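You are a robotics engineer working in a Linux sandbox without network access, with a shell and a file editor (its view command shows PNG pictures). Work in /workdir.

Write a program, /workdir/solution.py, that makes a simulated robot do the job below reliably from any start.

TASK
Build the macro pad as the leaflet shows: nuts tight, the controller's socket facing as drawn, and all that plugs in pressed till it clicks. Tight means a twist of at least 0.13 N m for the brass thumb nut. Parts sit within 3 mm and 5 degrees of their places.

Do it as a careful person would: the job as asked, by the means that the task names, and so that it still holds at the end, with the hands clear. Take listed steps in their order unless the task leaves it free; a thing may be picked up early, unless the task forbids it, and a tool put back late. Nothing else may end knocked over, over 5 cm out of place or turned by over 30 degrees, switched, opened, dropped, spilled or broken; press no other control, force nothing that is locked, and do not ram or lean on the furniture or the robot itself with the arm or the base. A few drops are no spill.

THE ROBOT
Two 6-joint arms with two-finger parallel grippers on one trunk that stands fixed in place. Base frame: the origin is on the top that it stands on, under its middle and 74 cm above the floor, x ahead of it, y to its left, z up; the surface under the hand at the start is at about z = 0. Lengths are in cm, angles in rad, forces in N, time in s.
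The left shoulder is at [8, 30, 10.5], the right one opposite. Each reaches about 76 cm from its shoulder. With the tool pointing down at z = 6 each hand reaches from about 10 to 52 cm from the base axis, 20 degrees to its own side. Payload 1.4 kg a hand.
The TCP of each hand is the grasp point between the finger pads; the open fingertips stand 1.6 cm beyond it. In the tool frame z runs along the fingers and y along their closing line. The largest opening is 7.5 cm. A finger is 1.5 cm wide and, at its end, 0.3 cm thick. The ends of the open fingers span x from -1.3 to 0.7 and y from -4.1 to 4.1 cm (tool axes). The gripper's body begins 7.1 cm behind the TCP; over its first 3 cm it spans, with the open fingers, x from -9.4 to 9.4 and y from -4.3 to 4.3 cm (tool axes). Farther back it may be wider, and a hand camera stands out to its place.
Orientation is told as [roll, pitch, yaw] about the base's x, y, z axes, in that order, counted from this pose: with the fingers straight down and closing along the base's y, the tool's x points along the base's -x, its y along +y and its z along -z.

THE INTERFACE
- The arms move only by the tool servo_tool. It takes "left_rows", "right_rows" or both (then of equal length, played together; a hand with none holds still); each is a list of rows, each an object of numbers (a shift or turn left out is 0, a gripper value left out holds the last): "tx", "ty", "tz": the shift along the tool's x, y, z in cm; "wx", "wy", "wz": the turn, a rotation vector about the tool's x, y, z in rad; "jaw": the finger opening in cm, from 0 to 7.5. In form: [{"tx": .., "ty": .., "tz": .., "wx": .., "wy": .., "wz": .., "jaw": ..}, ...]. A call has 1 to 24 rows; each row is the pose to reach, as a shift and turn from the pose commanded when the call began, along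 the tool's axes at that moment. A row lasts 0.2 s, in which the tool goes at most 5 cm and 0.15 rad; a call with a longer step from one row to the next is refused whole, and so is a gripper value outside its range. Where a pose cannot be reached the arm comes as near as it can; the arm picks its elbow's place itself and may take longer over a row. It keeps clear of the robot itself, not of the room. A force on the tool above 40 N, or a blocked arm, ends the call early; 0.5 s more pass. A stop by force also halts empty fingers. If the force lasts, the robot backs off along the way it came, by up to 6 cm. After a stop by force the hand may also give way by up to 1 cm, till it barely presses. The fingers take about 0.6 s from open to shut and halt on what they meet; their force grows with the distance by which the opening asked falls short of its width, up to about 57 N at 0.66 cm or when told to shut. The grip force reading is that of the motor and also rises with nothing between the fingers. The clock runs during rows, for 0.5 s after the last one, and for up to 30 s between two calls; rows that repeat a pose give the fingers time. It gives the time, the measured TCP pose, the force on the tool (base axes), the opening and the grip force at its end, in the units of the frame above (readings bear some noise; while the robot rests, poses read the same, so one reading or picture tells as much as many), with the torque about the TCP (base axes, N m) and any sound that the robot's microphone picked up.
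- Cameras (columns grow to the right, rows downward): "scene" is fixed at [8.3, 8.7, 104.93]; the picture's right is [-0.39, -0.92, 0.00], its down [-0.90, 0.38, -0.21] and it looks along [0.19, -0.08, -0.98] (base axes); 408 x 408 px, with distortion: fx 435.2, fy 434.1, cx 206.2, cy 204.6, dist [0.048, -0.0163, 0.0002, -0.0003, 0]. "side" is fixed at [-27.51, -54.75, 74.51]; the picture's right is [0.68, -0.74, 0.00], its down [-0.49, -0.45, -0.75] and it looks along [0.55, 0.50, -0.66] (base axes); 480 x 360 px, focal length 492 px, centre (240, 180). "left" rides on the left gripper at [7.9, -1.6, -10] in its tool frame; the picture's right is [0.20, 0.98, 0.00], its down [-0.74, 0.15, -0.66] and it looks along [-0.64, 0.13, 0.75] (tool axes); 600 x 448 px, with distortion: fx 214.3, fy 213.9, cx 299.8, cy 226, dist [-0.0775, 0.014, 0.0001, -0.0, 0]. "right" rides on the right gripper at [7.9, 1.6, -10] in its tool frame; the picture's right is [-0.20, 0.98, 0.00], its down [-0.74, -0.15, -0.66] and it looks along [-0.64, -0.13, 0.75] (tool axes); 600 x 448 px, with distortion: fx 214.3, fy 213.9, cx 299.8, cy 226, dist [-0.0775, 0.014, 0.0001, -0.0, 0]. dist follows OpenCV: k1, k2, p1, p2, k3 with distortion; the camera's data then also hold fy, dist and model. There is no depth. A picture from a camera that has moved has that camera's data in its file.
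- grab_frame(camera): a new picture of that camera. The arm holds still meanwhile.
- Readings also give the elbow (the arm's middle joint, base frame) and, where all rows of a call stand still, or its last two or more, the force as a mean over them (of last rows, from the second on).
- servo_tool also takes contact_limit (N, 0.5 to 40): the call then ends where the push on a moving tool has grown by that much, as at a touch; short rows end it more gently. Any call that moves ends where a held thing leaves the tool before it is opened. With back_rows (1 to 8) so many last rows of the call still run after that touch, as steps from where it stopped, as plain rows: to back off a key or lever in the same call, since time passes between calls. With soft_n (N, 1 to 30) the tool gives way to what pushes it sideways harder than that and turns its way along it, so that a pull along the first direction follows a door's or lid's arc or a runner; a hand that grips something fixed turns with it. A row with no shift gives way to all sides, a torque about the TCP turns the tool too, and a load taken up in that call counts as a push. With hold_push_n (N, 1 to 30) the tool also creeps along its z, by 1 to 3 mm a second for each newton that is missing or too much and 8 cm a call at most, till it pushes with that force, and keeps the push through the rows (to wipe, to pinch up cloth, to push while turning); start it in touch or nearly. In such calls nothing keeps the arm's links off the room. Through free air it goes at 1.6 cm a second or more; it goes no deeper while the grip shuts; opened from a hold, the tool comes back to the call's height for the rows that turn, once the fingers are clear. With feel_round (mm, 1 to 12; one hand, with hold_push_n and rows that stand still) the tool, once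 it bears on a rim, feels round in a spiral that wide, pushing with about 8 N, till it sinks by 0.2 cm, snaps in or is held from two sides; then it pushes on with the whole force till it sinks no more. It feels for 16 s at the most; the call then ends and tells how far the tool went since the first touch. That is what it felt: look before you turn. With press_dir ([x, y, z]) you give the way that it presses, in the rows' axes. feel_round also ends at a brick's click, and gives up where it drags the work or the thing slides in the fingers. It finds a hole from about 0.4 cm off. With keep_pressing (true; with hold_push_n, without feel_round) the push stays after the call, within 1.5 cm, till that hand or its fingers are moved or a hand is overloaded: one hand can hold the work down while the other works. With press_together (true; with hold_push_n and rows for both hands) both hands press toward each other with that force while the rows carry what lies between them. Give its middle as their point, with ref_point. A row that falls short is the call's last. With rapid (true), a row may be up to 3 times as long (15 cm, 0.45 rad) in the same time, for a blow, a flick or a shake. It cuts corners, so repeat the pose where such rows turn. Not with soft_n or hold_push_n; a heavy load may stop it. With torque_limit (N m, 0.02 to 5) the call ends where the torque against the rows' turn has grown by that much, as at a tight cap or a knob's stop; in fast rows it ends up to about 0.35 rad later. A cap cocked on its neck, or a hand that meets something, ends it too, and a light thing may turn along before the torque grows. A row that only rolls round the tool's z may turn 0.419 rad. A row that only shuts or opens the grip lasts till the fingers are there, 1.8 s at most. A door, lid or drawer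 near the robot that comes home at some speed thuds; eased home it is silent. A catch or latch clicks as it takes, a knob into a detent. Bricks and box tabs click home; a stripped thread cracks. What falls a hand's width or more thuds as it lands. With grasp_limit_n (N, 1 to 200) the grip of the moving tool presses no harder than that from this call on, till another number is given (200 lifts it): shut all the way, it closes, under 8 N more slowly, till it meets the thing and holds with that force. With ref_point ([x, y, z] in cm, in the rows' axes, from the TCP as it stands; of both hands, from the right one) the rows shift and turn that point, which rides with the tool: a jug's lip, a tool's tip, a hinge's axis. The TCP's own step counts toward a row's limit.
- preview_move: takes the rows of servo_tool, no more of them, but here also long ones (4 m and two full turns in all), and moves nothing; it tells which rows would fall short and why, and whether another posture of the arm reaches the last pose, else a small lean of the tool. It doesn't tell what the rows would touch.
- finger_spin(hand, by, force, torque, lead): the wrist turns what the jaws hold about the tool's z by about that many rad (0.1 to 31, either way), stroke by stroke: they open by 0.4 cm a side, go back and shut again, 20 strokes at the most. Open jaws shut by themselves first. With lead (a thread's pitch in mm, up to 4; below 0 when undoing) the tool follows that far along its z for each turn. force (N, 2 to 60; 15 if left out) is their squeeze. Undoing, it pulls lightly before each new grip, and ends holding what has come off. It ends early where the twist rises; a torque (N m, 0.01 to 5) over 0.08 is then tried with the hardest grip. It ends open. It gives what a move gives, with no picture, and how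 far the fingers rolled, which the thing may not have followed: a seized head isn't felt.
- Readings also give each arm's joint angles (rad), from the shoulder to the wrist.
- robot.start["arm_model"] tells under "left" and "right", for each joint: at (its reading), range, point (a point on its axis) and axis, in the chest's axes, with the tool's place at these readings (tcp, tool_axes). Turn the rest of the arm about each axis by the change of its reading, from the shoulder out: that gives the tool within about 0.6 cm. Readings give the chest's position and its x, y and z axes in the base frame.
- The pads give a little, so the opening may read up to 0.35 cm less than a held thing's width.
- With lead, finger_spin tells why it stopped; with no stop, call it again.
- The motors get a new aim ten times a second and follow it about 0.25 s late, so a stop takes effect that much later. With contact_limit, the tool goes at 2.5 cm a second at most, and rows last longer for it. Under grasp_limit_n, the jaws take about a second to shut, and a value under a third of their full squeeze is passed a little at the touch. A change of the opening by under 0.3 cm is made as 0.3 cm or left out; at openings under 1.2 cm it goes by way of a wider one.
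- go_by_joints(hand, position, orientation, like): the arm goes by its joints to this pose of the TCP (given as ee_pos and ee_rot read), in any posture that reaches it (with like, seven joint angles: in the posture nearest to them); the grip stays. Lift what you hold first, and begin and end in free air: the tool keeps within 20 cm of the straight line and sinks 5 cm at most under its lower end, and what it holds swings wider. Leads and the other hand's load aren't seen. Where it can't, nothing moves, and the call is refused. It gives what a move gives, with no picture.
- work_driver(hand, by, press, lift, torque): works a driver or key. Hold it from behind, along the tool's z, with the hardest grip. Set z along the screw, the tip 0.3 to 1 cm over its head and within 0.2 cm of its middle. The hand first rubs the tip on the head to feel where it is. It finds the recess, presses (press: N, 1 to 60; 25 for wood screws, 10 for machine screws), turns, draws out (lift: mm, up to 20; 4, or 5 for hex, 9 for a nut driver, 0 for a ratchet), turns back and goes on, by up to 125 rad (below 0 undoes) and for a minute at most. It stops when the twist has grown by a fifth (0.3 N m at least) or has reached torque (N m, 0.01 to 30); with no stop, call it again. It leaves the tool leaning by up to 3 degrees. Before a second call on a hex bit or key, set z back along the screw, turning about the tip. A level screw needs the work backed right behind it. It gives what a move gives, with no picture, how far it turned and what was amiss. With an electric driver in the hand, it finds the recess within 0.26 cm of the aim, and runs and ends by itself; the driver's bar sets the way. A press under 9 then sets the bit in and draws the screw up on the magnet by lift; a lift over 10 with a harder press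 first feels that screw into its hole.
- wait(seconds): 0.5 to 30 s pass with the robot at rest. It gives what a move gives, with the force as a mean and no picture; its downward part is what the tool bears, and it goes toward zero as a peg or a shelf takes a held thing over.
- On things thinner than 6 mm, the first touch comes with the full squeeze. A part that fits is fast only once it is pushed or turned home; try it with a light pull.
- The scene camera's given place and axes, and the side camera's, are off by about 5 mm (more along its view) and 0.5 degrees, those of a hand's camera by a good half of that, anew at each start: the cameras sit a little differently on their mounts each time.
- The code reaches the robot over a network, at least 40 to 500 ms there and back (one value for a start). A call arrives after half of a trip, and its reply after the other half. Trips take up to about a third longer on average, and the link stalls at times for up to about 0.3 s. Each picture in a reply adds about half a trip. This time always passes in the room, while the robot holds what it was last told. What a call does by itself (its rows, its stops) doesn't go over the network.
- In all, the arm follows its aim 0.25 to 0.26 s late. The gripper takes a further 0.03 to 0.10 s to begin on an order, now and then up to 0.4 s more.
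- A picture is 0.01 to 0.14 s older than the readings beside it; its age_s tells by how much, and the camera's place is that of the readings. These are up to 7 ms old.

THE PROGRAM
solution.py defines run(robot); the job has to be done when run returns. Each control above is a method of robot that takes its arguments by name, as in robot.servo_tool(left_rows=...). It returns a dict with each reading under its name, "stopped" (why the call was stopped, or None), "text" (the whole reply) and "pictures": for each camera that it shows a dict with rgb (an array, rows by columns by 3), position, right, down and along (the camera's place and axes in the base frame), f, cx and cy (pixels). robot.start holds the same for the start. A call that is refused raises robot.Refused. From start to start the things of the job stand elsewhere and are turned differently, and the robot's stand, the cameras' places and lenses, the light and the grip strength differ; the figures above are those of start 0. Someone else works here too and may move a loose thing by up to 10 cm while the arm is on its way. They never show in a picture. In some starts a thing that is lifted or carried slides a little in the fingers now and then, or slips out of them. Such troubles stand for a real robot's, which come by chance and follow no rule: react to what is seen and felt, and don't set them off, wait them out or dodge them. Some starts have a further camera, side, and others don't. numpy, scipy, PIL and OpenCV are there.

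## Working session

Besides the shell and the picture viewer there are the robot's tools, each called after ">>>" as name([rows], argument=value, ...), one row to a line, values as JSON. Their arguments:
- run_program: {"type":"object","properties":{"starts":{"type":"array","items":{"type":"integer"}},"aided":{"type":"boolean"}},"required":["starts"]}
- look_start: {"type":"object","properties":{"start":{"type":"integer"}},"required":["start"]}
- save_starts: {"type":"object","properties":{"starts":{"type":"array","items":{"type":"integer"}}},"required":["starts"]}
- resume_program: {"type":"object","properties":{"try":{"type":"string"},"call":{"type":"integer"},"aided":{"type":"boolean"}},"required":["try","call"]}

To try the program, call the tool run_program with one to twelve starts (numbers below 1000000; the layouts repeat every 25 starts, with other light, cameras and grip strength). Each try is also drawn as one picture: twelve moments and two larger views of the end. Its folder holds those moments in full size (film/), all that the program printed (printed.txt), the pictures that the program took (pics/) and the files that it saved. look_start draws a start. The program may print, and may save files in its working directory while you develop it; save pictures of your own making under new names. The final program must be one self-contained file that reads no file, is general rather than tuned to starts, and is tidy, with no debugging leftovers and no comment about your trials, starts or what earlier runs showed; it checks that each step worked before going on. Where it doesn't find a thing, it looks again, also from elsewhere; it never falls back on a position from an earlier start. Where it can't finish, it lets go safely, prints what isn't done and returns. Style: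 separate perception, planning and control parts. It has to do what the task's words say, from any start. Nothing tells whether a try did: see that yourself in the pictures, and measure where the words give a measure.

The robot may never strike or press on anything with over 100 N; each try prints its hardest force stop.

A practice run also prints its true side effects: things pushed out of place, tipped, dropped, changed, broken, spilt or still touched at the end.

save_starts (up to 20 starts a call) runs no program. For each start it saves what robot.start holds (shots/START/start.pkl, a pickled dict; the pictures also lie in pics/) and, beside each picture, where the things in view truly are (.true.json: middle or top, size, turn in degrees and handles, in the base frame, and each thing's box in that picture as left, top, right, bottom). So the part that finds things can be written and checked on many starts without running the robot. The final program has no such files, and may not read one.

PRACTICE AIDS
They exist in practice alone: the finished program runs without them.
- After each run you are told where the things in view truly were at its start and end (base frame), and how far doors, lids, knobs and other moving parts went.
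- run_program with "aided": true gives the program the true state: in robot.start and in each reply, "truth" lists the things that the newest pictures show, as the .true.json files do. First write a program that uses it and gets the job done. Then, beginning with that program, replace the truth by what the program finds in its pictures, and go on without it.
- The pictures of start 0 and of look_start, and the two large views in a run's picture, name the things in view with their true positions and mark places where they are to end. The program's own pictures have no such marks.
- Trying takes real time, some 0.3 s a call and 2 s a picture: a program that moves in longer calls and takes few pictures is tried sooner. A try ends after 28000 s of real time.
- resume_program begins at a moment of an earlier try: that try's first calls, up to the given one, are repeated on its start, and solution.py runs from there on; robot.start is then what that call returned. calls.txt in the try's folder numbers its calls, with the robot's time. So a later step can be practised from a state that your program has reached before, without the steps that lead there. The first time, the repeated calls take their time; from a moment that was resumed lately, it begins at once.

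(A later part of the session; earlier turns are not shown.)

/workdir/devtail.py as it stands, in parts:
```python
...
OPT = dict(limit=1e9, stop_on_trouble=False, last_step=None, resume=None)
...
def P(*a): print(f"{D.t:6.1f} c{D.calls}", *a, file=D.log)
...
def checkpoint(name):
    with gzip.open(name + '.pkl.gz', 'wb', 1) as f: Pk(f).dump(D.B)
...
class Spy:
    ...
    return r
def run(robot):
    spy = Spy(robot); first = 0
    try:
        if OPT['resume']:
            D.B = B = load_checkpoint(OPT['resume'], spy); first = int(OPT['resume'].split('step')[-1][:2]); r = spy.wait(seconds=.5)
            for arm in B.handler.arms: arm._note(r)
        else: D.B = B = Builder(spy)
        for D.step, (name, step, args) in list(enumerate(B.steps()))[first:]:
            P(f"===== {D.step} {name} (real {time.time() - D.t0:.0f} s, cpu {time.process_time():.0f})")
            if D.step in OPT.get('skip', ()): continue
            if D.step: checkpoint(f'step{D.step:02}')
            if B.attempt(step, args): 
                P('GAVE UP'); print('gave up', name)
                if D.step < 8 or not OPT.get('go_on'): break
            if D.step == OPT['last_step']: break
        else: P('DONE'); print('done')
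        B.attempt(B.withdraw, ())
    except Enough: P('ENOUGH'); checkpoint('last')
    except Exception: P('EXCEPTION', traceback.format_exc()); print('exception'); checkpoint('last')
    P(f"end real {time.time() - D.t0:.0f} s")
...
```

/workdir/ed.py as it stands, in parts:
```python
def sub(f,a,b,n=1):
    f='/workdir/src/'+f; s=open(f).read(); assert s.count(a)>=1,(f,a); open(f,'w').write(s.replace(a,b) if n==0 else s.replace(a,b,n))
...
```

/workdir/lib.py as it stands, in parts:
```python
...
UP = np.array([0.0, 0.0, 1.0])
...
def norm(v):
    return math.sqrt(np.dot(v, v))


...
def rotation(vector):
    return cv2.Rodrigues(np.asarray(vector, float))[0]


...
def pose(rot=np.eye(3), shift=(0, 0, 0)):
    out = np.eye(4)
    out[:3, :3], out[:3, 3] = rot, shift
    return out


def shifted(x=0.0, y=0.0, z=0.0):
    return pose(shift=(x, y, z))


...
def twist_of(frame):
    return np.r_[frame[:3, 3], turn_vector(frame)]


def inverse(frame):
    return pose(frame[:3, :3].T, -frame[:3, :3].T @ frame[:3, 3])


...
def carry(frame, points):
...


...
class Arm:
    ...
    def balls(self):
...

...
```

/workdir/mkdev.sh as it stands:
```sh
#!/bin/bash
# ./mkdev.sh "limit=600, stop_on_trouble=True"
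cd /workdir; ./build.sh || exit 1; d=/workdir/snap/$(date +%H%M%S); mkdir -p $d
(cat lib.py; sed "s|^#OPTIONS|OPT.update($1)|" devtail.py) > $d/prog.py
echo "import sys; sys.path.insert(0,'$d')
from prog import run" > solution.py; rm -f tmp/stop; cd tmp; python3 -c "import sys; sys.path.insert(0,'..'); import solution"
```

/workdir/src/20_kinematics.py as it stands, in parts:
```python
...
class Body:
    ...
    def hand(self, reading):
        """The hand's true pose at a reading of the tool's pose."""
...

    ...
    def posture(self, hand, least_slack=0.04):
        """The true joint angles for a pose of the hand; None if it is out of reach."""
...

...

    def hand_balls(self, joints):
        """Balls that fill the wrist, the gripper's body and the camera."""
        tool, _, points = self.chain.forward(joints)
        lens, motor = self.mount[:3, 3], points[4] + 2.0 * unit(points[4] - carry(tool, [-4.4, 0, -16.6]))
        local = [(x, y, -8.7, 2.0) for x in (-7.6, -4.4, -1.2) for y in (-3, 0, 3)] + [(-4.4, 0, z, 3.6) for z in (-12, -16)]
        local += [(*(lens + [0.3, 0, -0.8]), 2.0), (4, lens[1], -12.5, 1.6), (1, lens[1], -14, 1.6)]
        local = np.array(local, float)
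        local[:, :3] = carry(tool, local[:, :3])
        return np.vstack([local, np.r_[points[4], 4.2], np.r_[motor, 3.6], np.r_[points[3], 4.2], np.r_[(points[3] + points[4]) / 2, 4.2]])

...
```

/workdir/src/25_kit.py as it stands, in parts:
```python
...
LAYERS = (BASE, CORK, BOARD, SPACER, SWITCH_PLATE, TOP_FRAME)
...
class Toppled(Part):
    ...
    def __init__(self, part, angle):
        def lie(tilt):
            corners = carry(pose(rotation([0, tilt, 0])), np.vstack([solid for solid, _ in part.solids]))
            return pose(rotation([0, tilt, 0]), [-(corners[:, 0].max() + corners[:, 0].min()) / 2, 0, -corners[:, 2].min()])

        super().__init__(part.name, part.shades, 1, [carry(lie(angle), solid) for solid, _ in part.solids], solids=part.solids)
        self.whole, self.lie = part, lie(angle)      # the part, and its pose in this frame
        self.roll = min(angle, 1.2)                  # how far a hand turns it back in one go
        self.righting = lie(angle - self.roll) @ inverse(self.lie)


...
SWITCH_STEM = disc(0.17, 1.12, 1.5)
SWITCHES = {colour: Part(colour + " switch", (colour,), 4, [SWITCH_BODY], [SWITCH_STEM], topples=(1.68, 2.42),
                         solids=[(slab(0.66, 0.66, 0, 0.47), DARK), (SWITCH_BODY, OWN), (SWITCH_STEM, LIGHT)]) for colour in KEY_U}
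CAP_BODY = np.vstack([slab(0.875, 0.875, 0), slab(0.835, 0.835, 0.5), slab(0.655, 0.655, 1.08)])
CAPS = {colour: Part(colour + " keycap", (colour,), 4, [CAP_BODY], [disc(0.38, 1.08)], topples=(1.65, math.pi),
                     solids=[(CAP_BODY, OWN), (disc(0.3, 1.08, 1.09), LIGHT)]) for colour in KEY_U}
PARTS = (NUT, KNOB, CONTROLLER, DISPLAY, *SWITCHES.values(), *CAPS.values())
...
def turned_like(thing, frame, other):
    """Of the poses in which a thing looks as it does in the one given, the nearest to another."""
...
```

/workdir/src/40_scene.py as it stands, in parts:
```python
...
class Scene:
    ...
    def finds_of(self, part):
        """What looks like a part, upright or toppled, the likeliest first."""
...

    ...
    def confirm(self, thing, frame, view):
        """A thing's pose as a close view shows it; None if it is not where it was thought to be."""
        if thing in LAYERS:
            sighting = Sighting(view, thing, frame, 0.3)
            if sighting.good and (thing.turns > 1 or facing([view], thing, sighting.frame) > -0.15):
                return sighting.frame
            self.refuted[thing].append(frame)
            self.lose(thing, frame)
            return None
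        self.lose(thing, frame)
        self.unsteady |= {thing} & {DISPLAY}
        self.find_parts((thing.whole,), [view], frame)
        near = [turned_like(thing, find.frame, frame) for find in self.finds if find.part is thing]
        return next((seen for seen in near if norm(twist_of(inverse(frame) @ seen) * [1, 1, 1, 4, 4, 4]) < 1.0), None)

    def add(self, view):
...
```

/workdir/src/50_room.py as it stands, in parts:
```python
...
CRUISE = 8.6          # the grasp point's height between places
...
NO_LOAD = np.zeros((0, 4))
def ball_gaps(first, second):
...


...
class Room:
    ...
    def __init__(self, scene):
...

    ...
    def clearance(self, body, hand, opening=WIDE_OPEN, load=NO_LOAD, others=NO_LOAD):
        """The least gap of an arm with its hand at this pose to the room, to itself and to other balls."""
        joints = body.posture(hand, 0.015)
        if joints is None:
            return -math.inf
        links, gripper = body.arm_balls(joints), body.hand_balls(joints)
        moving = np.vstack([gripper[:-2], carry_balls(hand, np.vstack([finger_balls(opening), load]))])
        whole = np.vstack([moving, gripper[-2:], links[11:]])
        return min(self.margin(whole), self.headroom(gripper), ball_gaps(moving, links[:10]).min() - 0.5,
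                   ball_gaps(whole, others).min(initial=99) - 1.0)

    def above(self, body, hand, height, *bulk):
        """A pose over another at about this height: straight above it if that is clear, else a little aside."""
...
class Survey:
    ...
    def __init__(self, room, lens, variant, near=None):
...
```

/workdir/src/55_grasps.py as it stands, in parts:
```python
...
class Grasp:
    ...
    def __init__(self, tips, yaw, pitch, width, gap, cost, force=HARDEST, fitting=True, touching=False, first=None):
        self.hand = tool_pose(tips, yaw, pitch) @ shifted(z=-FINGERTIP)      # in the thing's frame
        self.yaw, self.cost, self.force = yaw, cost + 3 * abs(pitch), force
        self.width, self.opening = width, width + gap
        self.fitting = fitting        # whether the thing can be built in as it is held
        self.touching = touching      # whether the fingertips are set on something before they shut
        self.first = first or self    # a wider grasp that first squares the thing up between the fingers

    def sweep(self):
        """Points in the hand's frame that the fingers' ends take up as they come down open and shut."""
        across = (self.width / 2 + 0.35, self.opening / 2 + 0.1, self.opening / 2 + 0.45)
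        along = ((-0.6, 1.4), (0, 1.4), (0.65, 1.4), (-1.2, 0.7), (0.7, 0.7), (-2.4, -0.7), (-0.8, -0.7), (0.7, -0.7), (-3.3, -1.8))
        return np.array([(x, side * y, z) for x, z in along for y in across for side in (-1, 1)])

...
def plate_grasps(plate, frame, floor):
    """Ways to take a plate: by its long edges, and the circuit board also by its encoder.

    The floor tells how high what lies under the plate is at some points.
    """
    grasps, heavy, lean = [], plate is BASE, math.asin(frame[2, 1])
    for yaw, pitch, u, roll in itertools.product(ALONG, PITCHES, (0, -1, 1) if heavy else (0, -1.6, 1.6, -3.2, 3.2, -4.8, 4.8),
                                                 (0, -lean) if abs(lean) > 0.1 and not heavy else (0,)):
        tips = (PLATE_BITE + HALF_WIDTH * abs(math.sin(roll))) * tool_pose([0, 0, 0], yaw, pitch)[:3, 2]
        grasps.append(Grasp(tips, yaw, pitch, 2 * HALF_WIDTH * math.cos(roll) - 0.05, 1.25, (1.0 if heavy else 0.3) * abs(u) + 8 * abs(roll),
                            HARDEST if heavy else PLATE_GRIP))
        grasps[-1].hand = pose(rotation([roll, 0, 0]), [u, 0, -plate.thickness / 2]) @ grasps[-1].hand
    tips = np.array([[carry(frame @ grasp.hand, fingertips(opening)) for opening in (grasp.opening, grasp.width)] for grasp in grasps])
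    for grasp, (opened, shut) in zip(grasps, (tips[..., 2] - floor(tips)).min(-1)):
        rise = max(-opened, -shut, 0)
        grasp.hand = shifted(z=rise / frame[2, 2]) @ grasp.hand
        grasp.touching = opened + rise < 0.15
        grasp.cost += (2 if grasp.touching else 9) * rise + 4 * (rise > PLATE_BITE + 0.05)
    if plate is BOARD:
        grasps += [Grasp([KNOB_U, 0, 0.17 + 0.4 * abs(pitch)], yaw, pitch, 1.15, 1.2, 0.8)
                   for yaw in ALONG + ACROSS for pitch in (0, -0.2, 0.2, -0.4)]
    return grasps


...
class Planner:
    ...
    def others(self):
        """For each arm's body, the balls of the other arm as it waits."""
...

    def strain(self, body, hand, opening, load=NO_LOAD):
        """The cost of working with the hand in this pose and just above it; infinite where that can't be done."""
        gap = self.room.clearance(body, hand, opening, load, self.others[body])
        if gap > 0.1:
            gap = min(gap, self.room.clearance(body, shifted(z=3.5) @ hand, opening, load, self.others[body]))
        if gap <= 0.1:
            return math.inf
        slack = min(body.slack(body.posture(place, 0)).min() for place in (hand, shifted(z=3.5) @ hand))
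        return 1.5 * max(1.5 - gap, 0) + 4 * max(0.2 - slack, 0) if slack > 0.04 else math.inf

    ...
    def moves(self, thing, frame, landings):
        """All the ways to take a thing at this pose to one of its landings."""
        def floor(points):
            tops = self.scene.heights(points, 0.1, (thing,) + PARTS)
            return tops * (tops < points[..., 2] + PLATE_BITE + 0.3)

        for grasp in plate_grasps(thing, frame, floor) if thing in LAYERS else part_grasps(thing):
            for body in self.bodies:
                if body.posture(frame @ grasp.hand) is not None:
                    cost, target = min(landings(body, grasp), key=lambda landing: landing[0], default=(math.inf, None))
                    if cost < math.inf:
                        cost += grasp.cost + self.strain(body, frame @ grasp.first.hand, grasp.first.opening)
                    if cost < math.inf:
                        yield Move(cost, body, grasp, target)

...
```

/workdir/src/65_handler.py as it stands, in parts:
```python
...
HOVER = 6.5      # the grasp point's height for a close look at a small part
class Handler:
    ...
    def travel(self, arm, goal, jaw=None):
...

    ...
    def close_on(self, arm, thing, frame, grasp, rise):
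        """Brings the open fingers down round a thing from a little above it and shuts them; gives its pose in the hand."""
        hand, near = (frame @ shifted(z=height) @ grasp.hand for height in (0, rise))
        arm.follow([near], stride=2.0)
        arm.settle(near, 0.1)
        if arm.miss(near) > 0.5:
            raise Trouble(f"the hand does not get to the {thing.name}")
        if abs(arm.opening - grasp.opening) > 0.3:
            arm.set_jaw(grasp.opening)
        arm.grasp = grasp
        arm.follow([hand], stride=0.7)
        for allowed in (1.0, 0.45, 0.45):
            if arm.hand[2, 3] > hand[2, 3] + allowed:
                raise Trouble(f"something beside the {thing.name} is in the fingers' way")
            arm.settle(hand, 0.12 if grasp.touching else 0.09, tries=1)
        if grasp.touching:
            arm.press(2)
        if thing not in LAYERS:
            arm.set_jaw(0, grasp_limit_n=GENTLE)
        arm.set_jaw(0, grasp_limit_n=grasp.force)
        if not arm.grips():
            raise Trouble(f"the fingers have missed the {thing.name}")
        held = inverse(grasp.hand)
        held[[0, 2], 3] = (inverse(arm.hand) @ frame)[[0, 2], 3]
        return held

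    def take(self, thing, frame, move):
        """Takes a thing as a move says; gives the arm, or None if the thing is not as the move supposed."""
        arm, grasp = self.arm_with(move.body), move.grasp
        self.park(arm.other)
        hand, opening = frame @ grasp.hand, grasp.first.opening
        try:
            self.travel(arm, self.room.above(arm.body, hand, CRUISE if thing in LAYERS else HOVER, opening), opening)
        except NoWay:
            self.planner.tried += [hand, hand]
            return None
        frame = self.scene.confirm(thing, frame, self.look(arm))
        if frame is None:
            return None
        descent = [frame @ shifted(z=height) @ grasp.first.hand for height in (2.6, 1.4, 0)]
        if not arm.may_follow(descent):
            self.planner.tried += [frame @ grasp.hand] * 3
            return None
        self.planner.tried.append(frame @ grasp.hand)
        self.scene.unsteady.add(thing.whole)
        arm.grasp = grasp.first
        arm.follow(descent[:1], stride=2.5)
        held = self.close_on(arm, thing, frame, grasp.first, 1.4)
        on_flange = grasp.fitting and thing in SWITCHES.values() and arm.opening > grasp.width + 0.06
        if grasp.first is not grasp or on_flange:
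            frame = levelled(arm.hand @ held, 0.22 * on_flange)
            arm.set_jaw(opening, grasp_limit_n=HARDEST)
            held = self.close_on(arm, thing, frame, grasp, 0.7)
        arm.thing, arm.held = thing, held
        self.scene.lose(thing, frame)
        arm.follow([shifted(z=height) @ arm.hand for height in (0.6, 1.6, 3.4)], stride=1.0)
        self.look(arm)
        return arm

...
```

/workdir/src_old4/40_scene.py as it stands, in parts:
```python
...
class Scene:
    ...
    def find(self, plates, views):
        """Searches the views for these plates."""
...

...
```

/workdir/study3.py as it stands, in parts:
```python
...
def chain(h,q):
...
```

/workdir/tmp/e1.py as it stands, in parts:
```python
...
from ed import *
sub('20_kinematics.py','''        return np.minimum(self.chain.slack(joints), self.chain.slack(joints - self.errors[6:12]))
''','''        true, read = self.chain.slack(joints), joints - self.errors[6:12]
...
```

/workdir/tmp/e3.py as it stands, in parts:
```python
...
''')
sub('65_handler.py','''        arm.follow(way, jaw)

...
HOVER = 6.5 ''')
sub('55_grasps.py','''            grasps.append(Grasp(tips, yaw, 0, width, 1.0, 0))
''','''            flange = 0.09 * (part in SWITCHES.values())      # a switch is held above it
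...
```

View /workdir/v/a.png

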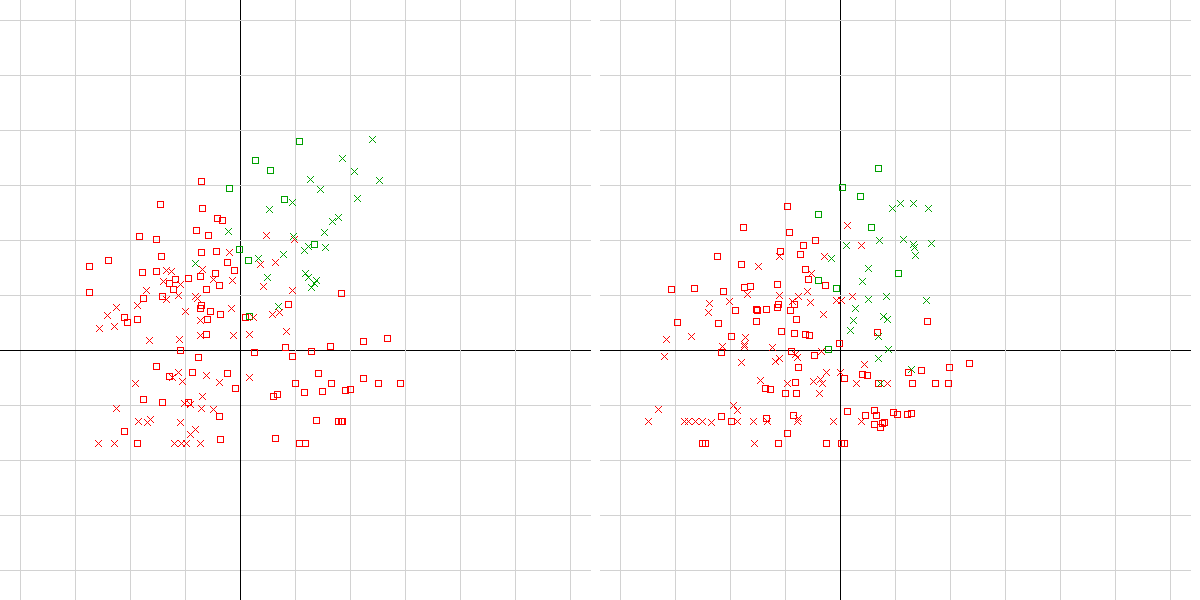

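```bash
cd /workdir; cat ed.py; python3 - <<'EOF'
from ed import sub
sub('20_kinematics.py', '''    def hand_balls(self, joints):''', '''    def foot_gap(self, balls):
        """The least gap between these balls and the hull that the robot keeps round the arm's foot and its wide mounting plate."""
        x, y = np.abs(balls[:, :2] - self.chain.foot).T
        beyond = np.maximum(0.68 * (y - 10) + 0.73 * (balls[:, 2] - 0.3), balls[:, 2] - 6.5)
        return (np.hypot(np.maximum(x - 3.6, 0), np.maximum(beyond, 0)) - balls[:, 3]).min() - 1.0

    def hand_balls(self, joints):''')
sub('50_room.py', '''ball_gaps(moving, links[:10]).min() - 0.5,
''', '''ball_gaps(moving, links[:10]).min(), body.foot_gap(moving),
''')
sub('55_grasps.py', '''        self.first = first or self    # a wider grasp that first squares the thing up between the fingers
''', '''        self.first = first or self    # a wider grasp that first squares the thing up between the fingers
        self.way = self.hand[:3, 2] / self.hand[2, 2]      # along which the hand comes and goes, for each cm of height

    def over(self, frame, height=0.0):
        """The hand's pose at a thing with this pose, or on its way there."""
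        return frame @ shifted(*height * self.way) @ self.hand
''')
sub('55_grasps.py', '''        grasps[-1].hand = pose(rotation([roll, 0, 0]), [u, 0, -plate.thickness / 2]) @ grasps[-1].hand
''', '''        grasps[-1].hand, grasps[-1].way = pose(rotation([roll, 0, 0]), [u, 0, -plate.thickness / 2]) @ grasps[-1].hand, UP
''')
sub('55_grasps.py', '''    def strain(self, body, hand, opening, load=NO_LOAD):
        """The cost of working with the hand in this pose and just above it; infinite where that can't be done."""
        gap = self.room.clearance(body, hand, opening, load, self.others[body])
        if gap > 0.1:
            gap = min(gap, self.room.clearance(body, shifted(z=3.5) @ hand, opening, load, self.others[body]))
        if gap <= 0.1:
            return math.inf
        slack = min(body.slack(body.posture(place, 0)).min() for place in (hand, shifted(z=3.5) @ hand))
''', '''    def strain(self, body, hand, opening, load=NO_LOAD, way=UP):
        """The cost of working with the hand in this pose and of coming there; infinite where that can't be done."""
        gap, higher = self.room.clearance(body, hand, opening, load, self.others[body]), shifted(*3.5 * way) @ hand
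        if gap > 0:
            gap = min(gap, self.room.clearance(body, higher, opening, load, self.others[body]))
        if gap <= 0:
            return math.inf
        slack = min(body.slack(body.posture(place, 0)).min() for place in (hand, higher))
''')
sub('55_grasps.py', '''self.strain(body, frame @ grasp.first.hand, grasp.first.opening)''', '''self.strain(body, frame @ grasp.first.hand, grasp.first.opening, way=frame[:3, :3] @ grasp.way)''')
sub('65_handler.py', '''(frame @ shifted(z=height) @ grasp.hand for height in (0, rise))''', '''grasp.over(frame), grasp.over(frame, rise)''')
sub('65_handler.py', '''        hand, opening = frame @ grasp.hand, grasp.first.opening
        try:
            self.travel(arm, self.room.above(arm.body, hand, CRUISE if thing in LAYERS else HOVER, opening), opening)
        except NoWay:
            self.planner.tried += [hand, hand]
            return None
''', '''        opening, height = grasp.first.opening, CRUISE if thing in LAYERS else HOVER
        try:
            self.travel(arm, self.room.above(arm.body, grasp.over(frame, 3.5), height, opening), opening)
        except NoWay:
            self.planner.tried += [grasp.over(frame)] * 2
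            return None
''')
sub('65_handler.py', '''[frame @ shifted(z=height) @ grasp.first.hand for height in (2.6, 1.4, 0)]''', '''[grasp.first.over(frame, height) for height in (2.6, 1.4, 0)]''')
sub('65_handler.py', '''self.planner.tried += [frame @ grasp.hand] * 3''', '''self.planner.tried += [grasp.over(frame)] * 3''')
sub('65_handler.py', '''self.planner.tried.append(frame @ grasp.hand)''', '''self.planner.tried.append(grasp.over(frame))''')
sub('65_handler.py', '''[shifted(z=height) @ arm.hand for height in (0.6, 1.6, 3.4)]''', '''[shifted(*height * frame[:3, :3] @ grasp.way) @ arm.hand for height in (0.6, 1.6, 3.4)]''')
sub('25_kit.py', 'topples=(1.68, 2.42)', 'topples=(1.29, 1.68, 2.42)')
sub('25_kit.py', 'topples=(1.65, math.pi)', 'topples=(1.88, math.pi)')
sub('25_kit.py', '''        super().__init__(part.name, part.shades, 1, [carry(lie(angle), solid) for solid, _ in part.solids], solids=part.solids)
''', '''        super().__init__(part.name, part.shades, part.turns if angle == math.pi else 1,
                         [carry(lie(angle), solid) for solid, _ in part.solids], solids=part.solids)
''')
sub('40_scene.py', '''        near = [turned_like(thing, find.frame, frame) for find in self.finds if find.part is thing]
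        return next((seen for seen in near if norm(twist_of(inverse(frame) @ seen) * [1, 1, 1, 4, 4, 4]) < 1.0), None)
''', '''        upright = thing in PARTS
        near = [turned_like(thing, find.frame, frame) for find in self.finds_of(thing.whole) if (find.part in PARTS) == upright]
        weights = np.repeat([1, 4 if upright else 2], 3)
        return next((seen for seen in near if norm(twist_of(inverse(frame) @ seen) * weights) < 1.0), None)
''')
EOF
grep -n "def find_toppled" -B75 -A30 src/33_parts.py | cut -d- -f2- | head -150
```

```text
def sub(f,a,b,n=1):
    f='/workdir/src/'+f; s=open(f).read(); assert s.count(a)>=1,(f,a); open(f,'w').write(s.replace(a,b) if n==0 else s.replace(a,b,n))
def cut(f,a,b,new):
    """replace from the start of a up to (not including) b; b None = end"""
    f='/workdir/src/'+f; s=open(f).read(); i=s.index(a); j=s.index(b,i+1) if b else len(s); open(f,'w').write(s[:i]+new+s[j:])
    drawn, tone = drawn[shown], tones(rgb[shown])
    own = likeness(tone, part.shades[0]) * drawn
    if own.sum() < 1:
        return 0.0
    tint = (tone - NEUTRAL) * ([1, 0, 0] if part is KNOB else [0, 1, 2])
    usual = own @ tint / own.sum()
    seen = np.clip(tint @ usual / (usual @ usual), 0, 1)
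    for shade in part.shades[1:]:
        seen = np.maximum(seen, drawn * likeness(tone, shade))
    return (1 - ((seen - drawn) ** 2).sum() / (drawn ** 2).sum()) * min(1.0, own.sum() / drawn.sum() / part.share)


def fit_part(views, part, place):
    """The pose on the table near a place at which a part best matches the views."""
    fits = []
    for yaw in np.arange(0, math.pi / max(part.turns // 2, 1), 0.53) if part.turns else [0]:
        fit = Fit(views, part, flat_pose(*place[:2], 0, yaw), ON_TABLE, (8, 5, 4, 3, 2))
        for turned in (fit.frame, fit.frame @ HALF_TURN) if part.turns == 1 else (fit.frame,):
            looks = np.mean(sorted(resemblance(view, part, turned) for view in views)[-2:])
            fits.append((0.75 * looks + 0.25 * fit.agreeing / max(fit.shown, 20), levelled(turned, 0)))
    return Find(part, *max(fits, key=lambda fit: fit[0]))


class Patch:
    """The piece of a view round a small part, to which paintings of the part are compared."""

    def __init__(self, view, shade, place):
        pixels = view.project(place + disc(2.1, -0.3, 0.5))
        self.view, self.corner = view, np.floor(pixels.min(0))
        self.size = np.minimum(np.ceil(pixels.max(0)) - self.corner, 160).astype(int)
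        window = np.stack(np.meshgrid(*map(np.arange, self.size)), -1) + self.corner
        rgb, self.shown = sample(view.rgb, window), view.shows(window, 2)
        self.tones = tones(rgb)
        own, bare = likeness(self.tones, shade) * self.shown + 1e-6, table_like(self.tones) * self.shown + 1e-6
        own *= np.linalg.norm(self.tones[..., 1:], axis=-1) ** 4
        own, bare = (np.tensordot(weights, rgb, 2) / weights.sum() for weights in (own, bare))
        self.paints = np.array([bare, own, [0.25 * bare[0]] * 3, [1.5 * bare[0]] * 3], np.float32)
        self.weights = PAINT_WEIGHTS / max(norm(tones(own)[1:]), 0.3)
        self.blank = self.misfit(self.paints[0])

    def misfit(self, painting):
        square = (((self.tones - tones(painting)) * self.weights) ** 2).sum(-1)[self.shown]
        return (square / (square + 1)).sum()

    def gain(self, thing, frame):
        """How much better the thing at this pose explains the patch than bare table does, in square cm."""
        to_camera = inverse(self.view.camera) @ frame @ thing.lie
        canvas = np.zeros((3 * self.size[1], 3 * self.size[0]), np.uint8)
        for solid, paint in thing.solids[::1 if inverse(to_camera)[2, 3] > 0.6 else -1]:
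            fill_hull(canvas, 3 * (self.view.lens.project(carry(to_camera, solid)) - self.corner) + 1, paint)
        painting = cv2.GaussianBlur(cv2.resize(self.paints[canvas], tuple(self.size), interpolation=cv2.INTER_AREA), (0, 0), 1.0)
        return (self.blank - self.misfit(painting)) * (to_camera[2, 3] / self.view.lens.focal[0]) ** 2


def fit_stance(patches, thing, place):
    """The pose on the table near a place at which a painting of a thing best matches the patches, with its gain."""
    def climb(gain, spot, strides):
        for stride in strides:
            for _ in range(4):
                tries = [spot + way * stride * axis for axis in np.eye(3) for way in (1, -1)]
                better, there = max(((worth(other), other) for other in tries), key=lambda pair: pair[0])
                if better <= gain:
                    break
                gain, spot = better, there
        return gain, spot

    def worth(spot):
        return np.mean([patch.gain(thing, flat_pose(spot[0], spot[1], 0, 0.7 * spot[2])) for patch in patches])

    starts = [np.r_[place[:2], yaw / 0.7] for yaw in np.arange(0, 2 * math.pi / thing.turns, math.pi / 6)]
    rough = sorted((climb(worth(spot), spot, (0.3,)) for spot in starts), key=lambda pair: -pair[0])
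    gain, spot = max((climb(*pair, (0.15, 0.07, 0.03)) for pair in rough[:3]), key=lambda pair: pair[0])
    return gain, flat_pose(spot[0], spot[1], 0, 0.7 * spot[2])


117:def find_toppled(views, part, place):
    """How a part lies at a place if it has toppled there; None if it has not."""
    patches = [Patch(view, part.shades[0], place) for view in views]
    upright = max(fit_stance(patches, other, place)[0] for other in PARTS if other.solids and other.shades == part.shades)
    gain, frame, form = max(((*fit_stance(patches, form, place), form) for form in part.toppled), key=lambda fit: fit[0])
    return Find(form, 0.8, frame) if gain > max(0.4, upright * (1.1 if part is DISPLAY else 0.92)) else None


def find_parts(views, shades, allowed, unsteady):
    """For each patch of these shades in an allowed place, the part that it is most like; unsteady parts may have toppled."""
    finds = []
    for shade in shades:
        places = np.vstack([find_blobs(view, shade) for view in views])
        places = places[allowed(places[:, 0], places[:, 1])]
        while len(places):
            close = np.linalg.norm(places[:, None] - places, axis=-1) < 1.0
            place = np.median(places[close[close.sum(1).argmax()]], 0)
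            places = places[np.linalg.norm(places - place, axis=1) > 1.6]
            near = closest_views(views, place, 3)
            if near:
                fits = [fit_part(near, part, place) for part in PARTS if shade in part.shades]
                finds.append(max(fits, key=lambda find: find.score))
                finds += filter(None, (find_toppled(near, part, place) for part in unsteady if shade == part.shades[0]))
    kept = []
    for find in sorted(finds, key=lambda find: (find.part in PARTS, -find.score)):
        if find.score > find.part.least and all(distance(find.frame, other.frame) > 1.4 for other in kept):
            kept.append(find)
    return kept


def in_hand(view, thing, guess):
```

```bash
cd /workdir; python3 - <<'EOF'
s=open('devtail.py').read()
s=s.replace("def run(robot):\n    spy = Spy(robot); first = 0", '''def failed():
    open('/workdir/tmp/fails', 'a').write('x')
    if os.path.getsize('/workdir/tmp/fails') >= OPT.get('most_fails', 99): open('/workdir/tmp/stop', 'w')
def run(robot):
    spy = Spy(robot); first = 0''')
s=s.replace("P('GAVE UP'); print('gave up', name)", "P('GAVE UP'); print('gave up', name); failed()")
s=s.replace("print('exception'); checkpoint('last')", "print('exception'); failed(); checkpoint('last')")
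open('devtail.py','w').write(s)
s=open('mkdev.sh').read().replace('rm -f tmp/stop','rm -f tmp/stop tmp/fails'); open('mkdev.sh','w').write(s)
EOF
./mkdev.sh "limit=6600, go_on=True, most_fails=7"; cat tplan.py | head -30; df -h /workdir | tail -1; free -m
```

```text
# offline: play the whole job through the planner
from lib import *
from dev import *
import sys,time
np.set_printoptions(suppress=True,linewidth=200,precision=1)
def load(s):
    S=pickle.load(open(f'v/scene{s}.pkl','rb')); N={t.name:t for t in LAYERS+PARTS}
    S.marks={N[p.name]:m for p,m in S.marks.items()}; S.finds=[f._replace(part=N[f.part.name]) for f in S.finds]; S.refuted.clear()
    return S
def desc(m): return f"{m.body.side[0]}{m.cost:.1f}"+(f"p{np.degrees(math.asin(-(rotation(-UP*m.grasp.yaw)@m.grasp.hand[:3,:3])[0,2])):.0f}" if abs(m.grasp.hand[2,2])<.99 else '')+('E' if m.grasp.width==1.15 else '')
def play(s):
    S=load(s); R=Room(S); P=Planner(R,S.atlas.bodies); o=[]; t0=time.time(); slow=0
    def move(thing,frame,m,tag):
        o.append(f"{tag}{desc(m)}>{m.target[:2,3].astype(int).tolist()}".replace(' ','')); S.lose(thing,frame); check(thing,frame,m,m.target); S.expect(thing,m.target); clear(thing,frame)
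    cur={b:R.parking(b) for b in P.bodies}
    def check(thing,frame,m,dest):
        b=m.body; g=m.grasp; hov=R.above(b,frame@g.hand,CRUISE if thing in LAYERS else 6.5,g.first.opening)
        for x in P.bodies:
            if x is not b:
                if route(R,x,cur[x],R.parking(x),7.5,NO_LOAD,NO_LOAD) is None: o.append('NOPARK')
                cur[x]=R.parking(x)
        if route(R,b,cur[b],hov,g.first.opening,NO_LOAD,P.others[b]) is None: o.append('NOWAY1')
        held=inverse(g.hand); goal=shifted(z=3.5)@dest@g.hand
        if thing in LAYERS and dest[2,3]>1:
            vp=P.viewpoints(b,S.views[0].lens,g.width,thing,held,dest@g.hand)
            if not vp: o.append('NOVIEW')
            else: goal=vp[0]; o.append(str((inverse(S.pad)@goal)[:2,3].round(0).astype(int).tolist()).replace(' ',''))
        if route(R,b,shifted(z=3.4)@frame@g.hand,goal,g.width,carry_balls(held,thing.balls),P.others[b]) is None: o.append('NOWAY2')
        cur[b]=R.above(b,dest@g.hand,6.5)
    def clear(thing,frame):
/dev/vda        252G  5.3G   76G   7% /
               total        used        free      shared  buff/cache   available
Mem:            3984         387        3466          13         363        3597
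Swap:              0           0           0
```

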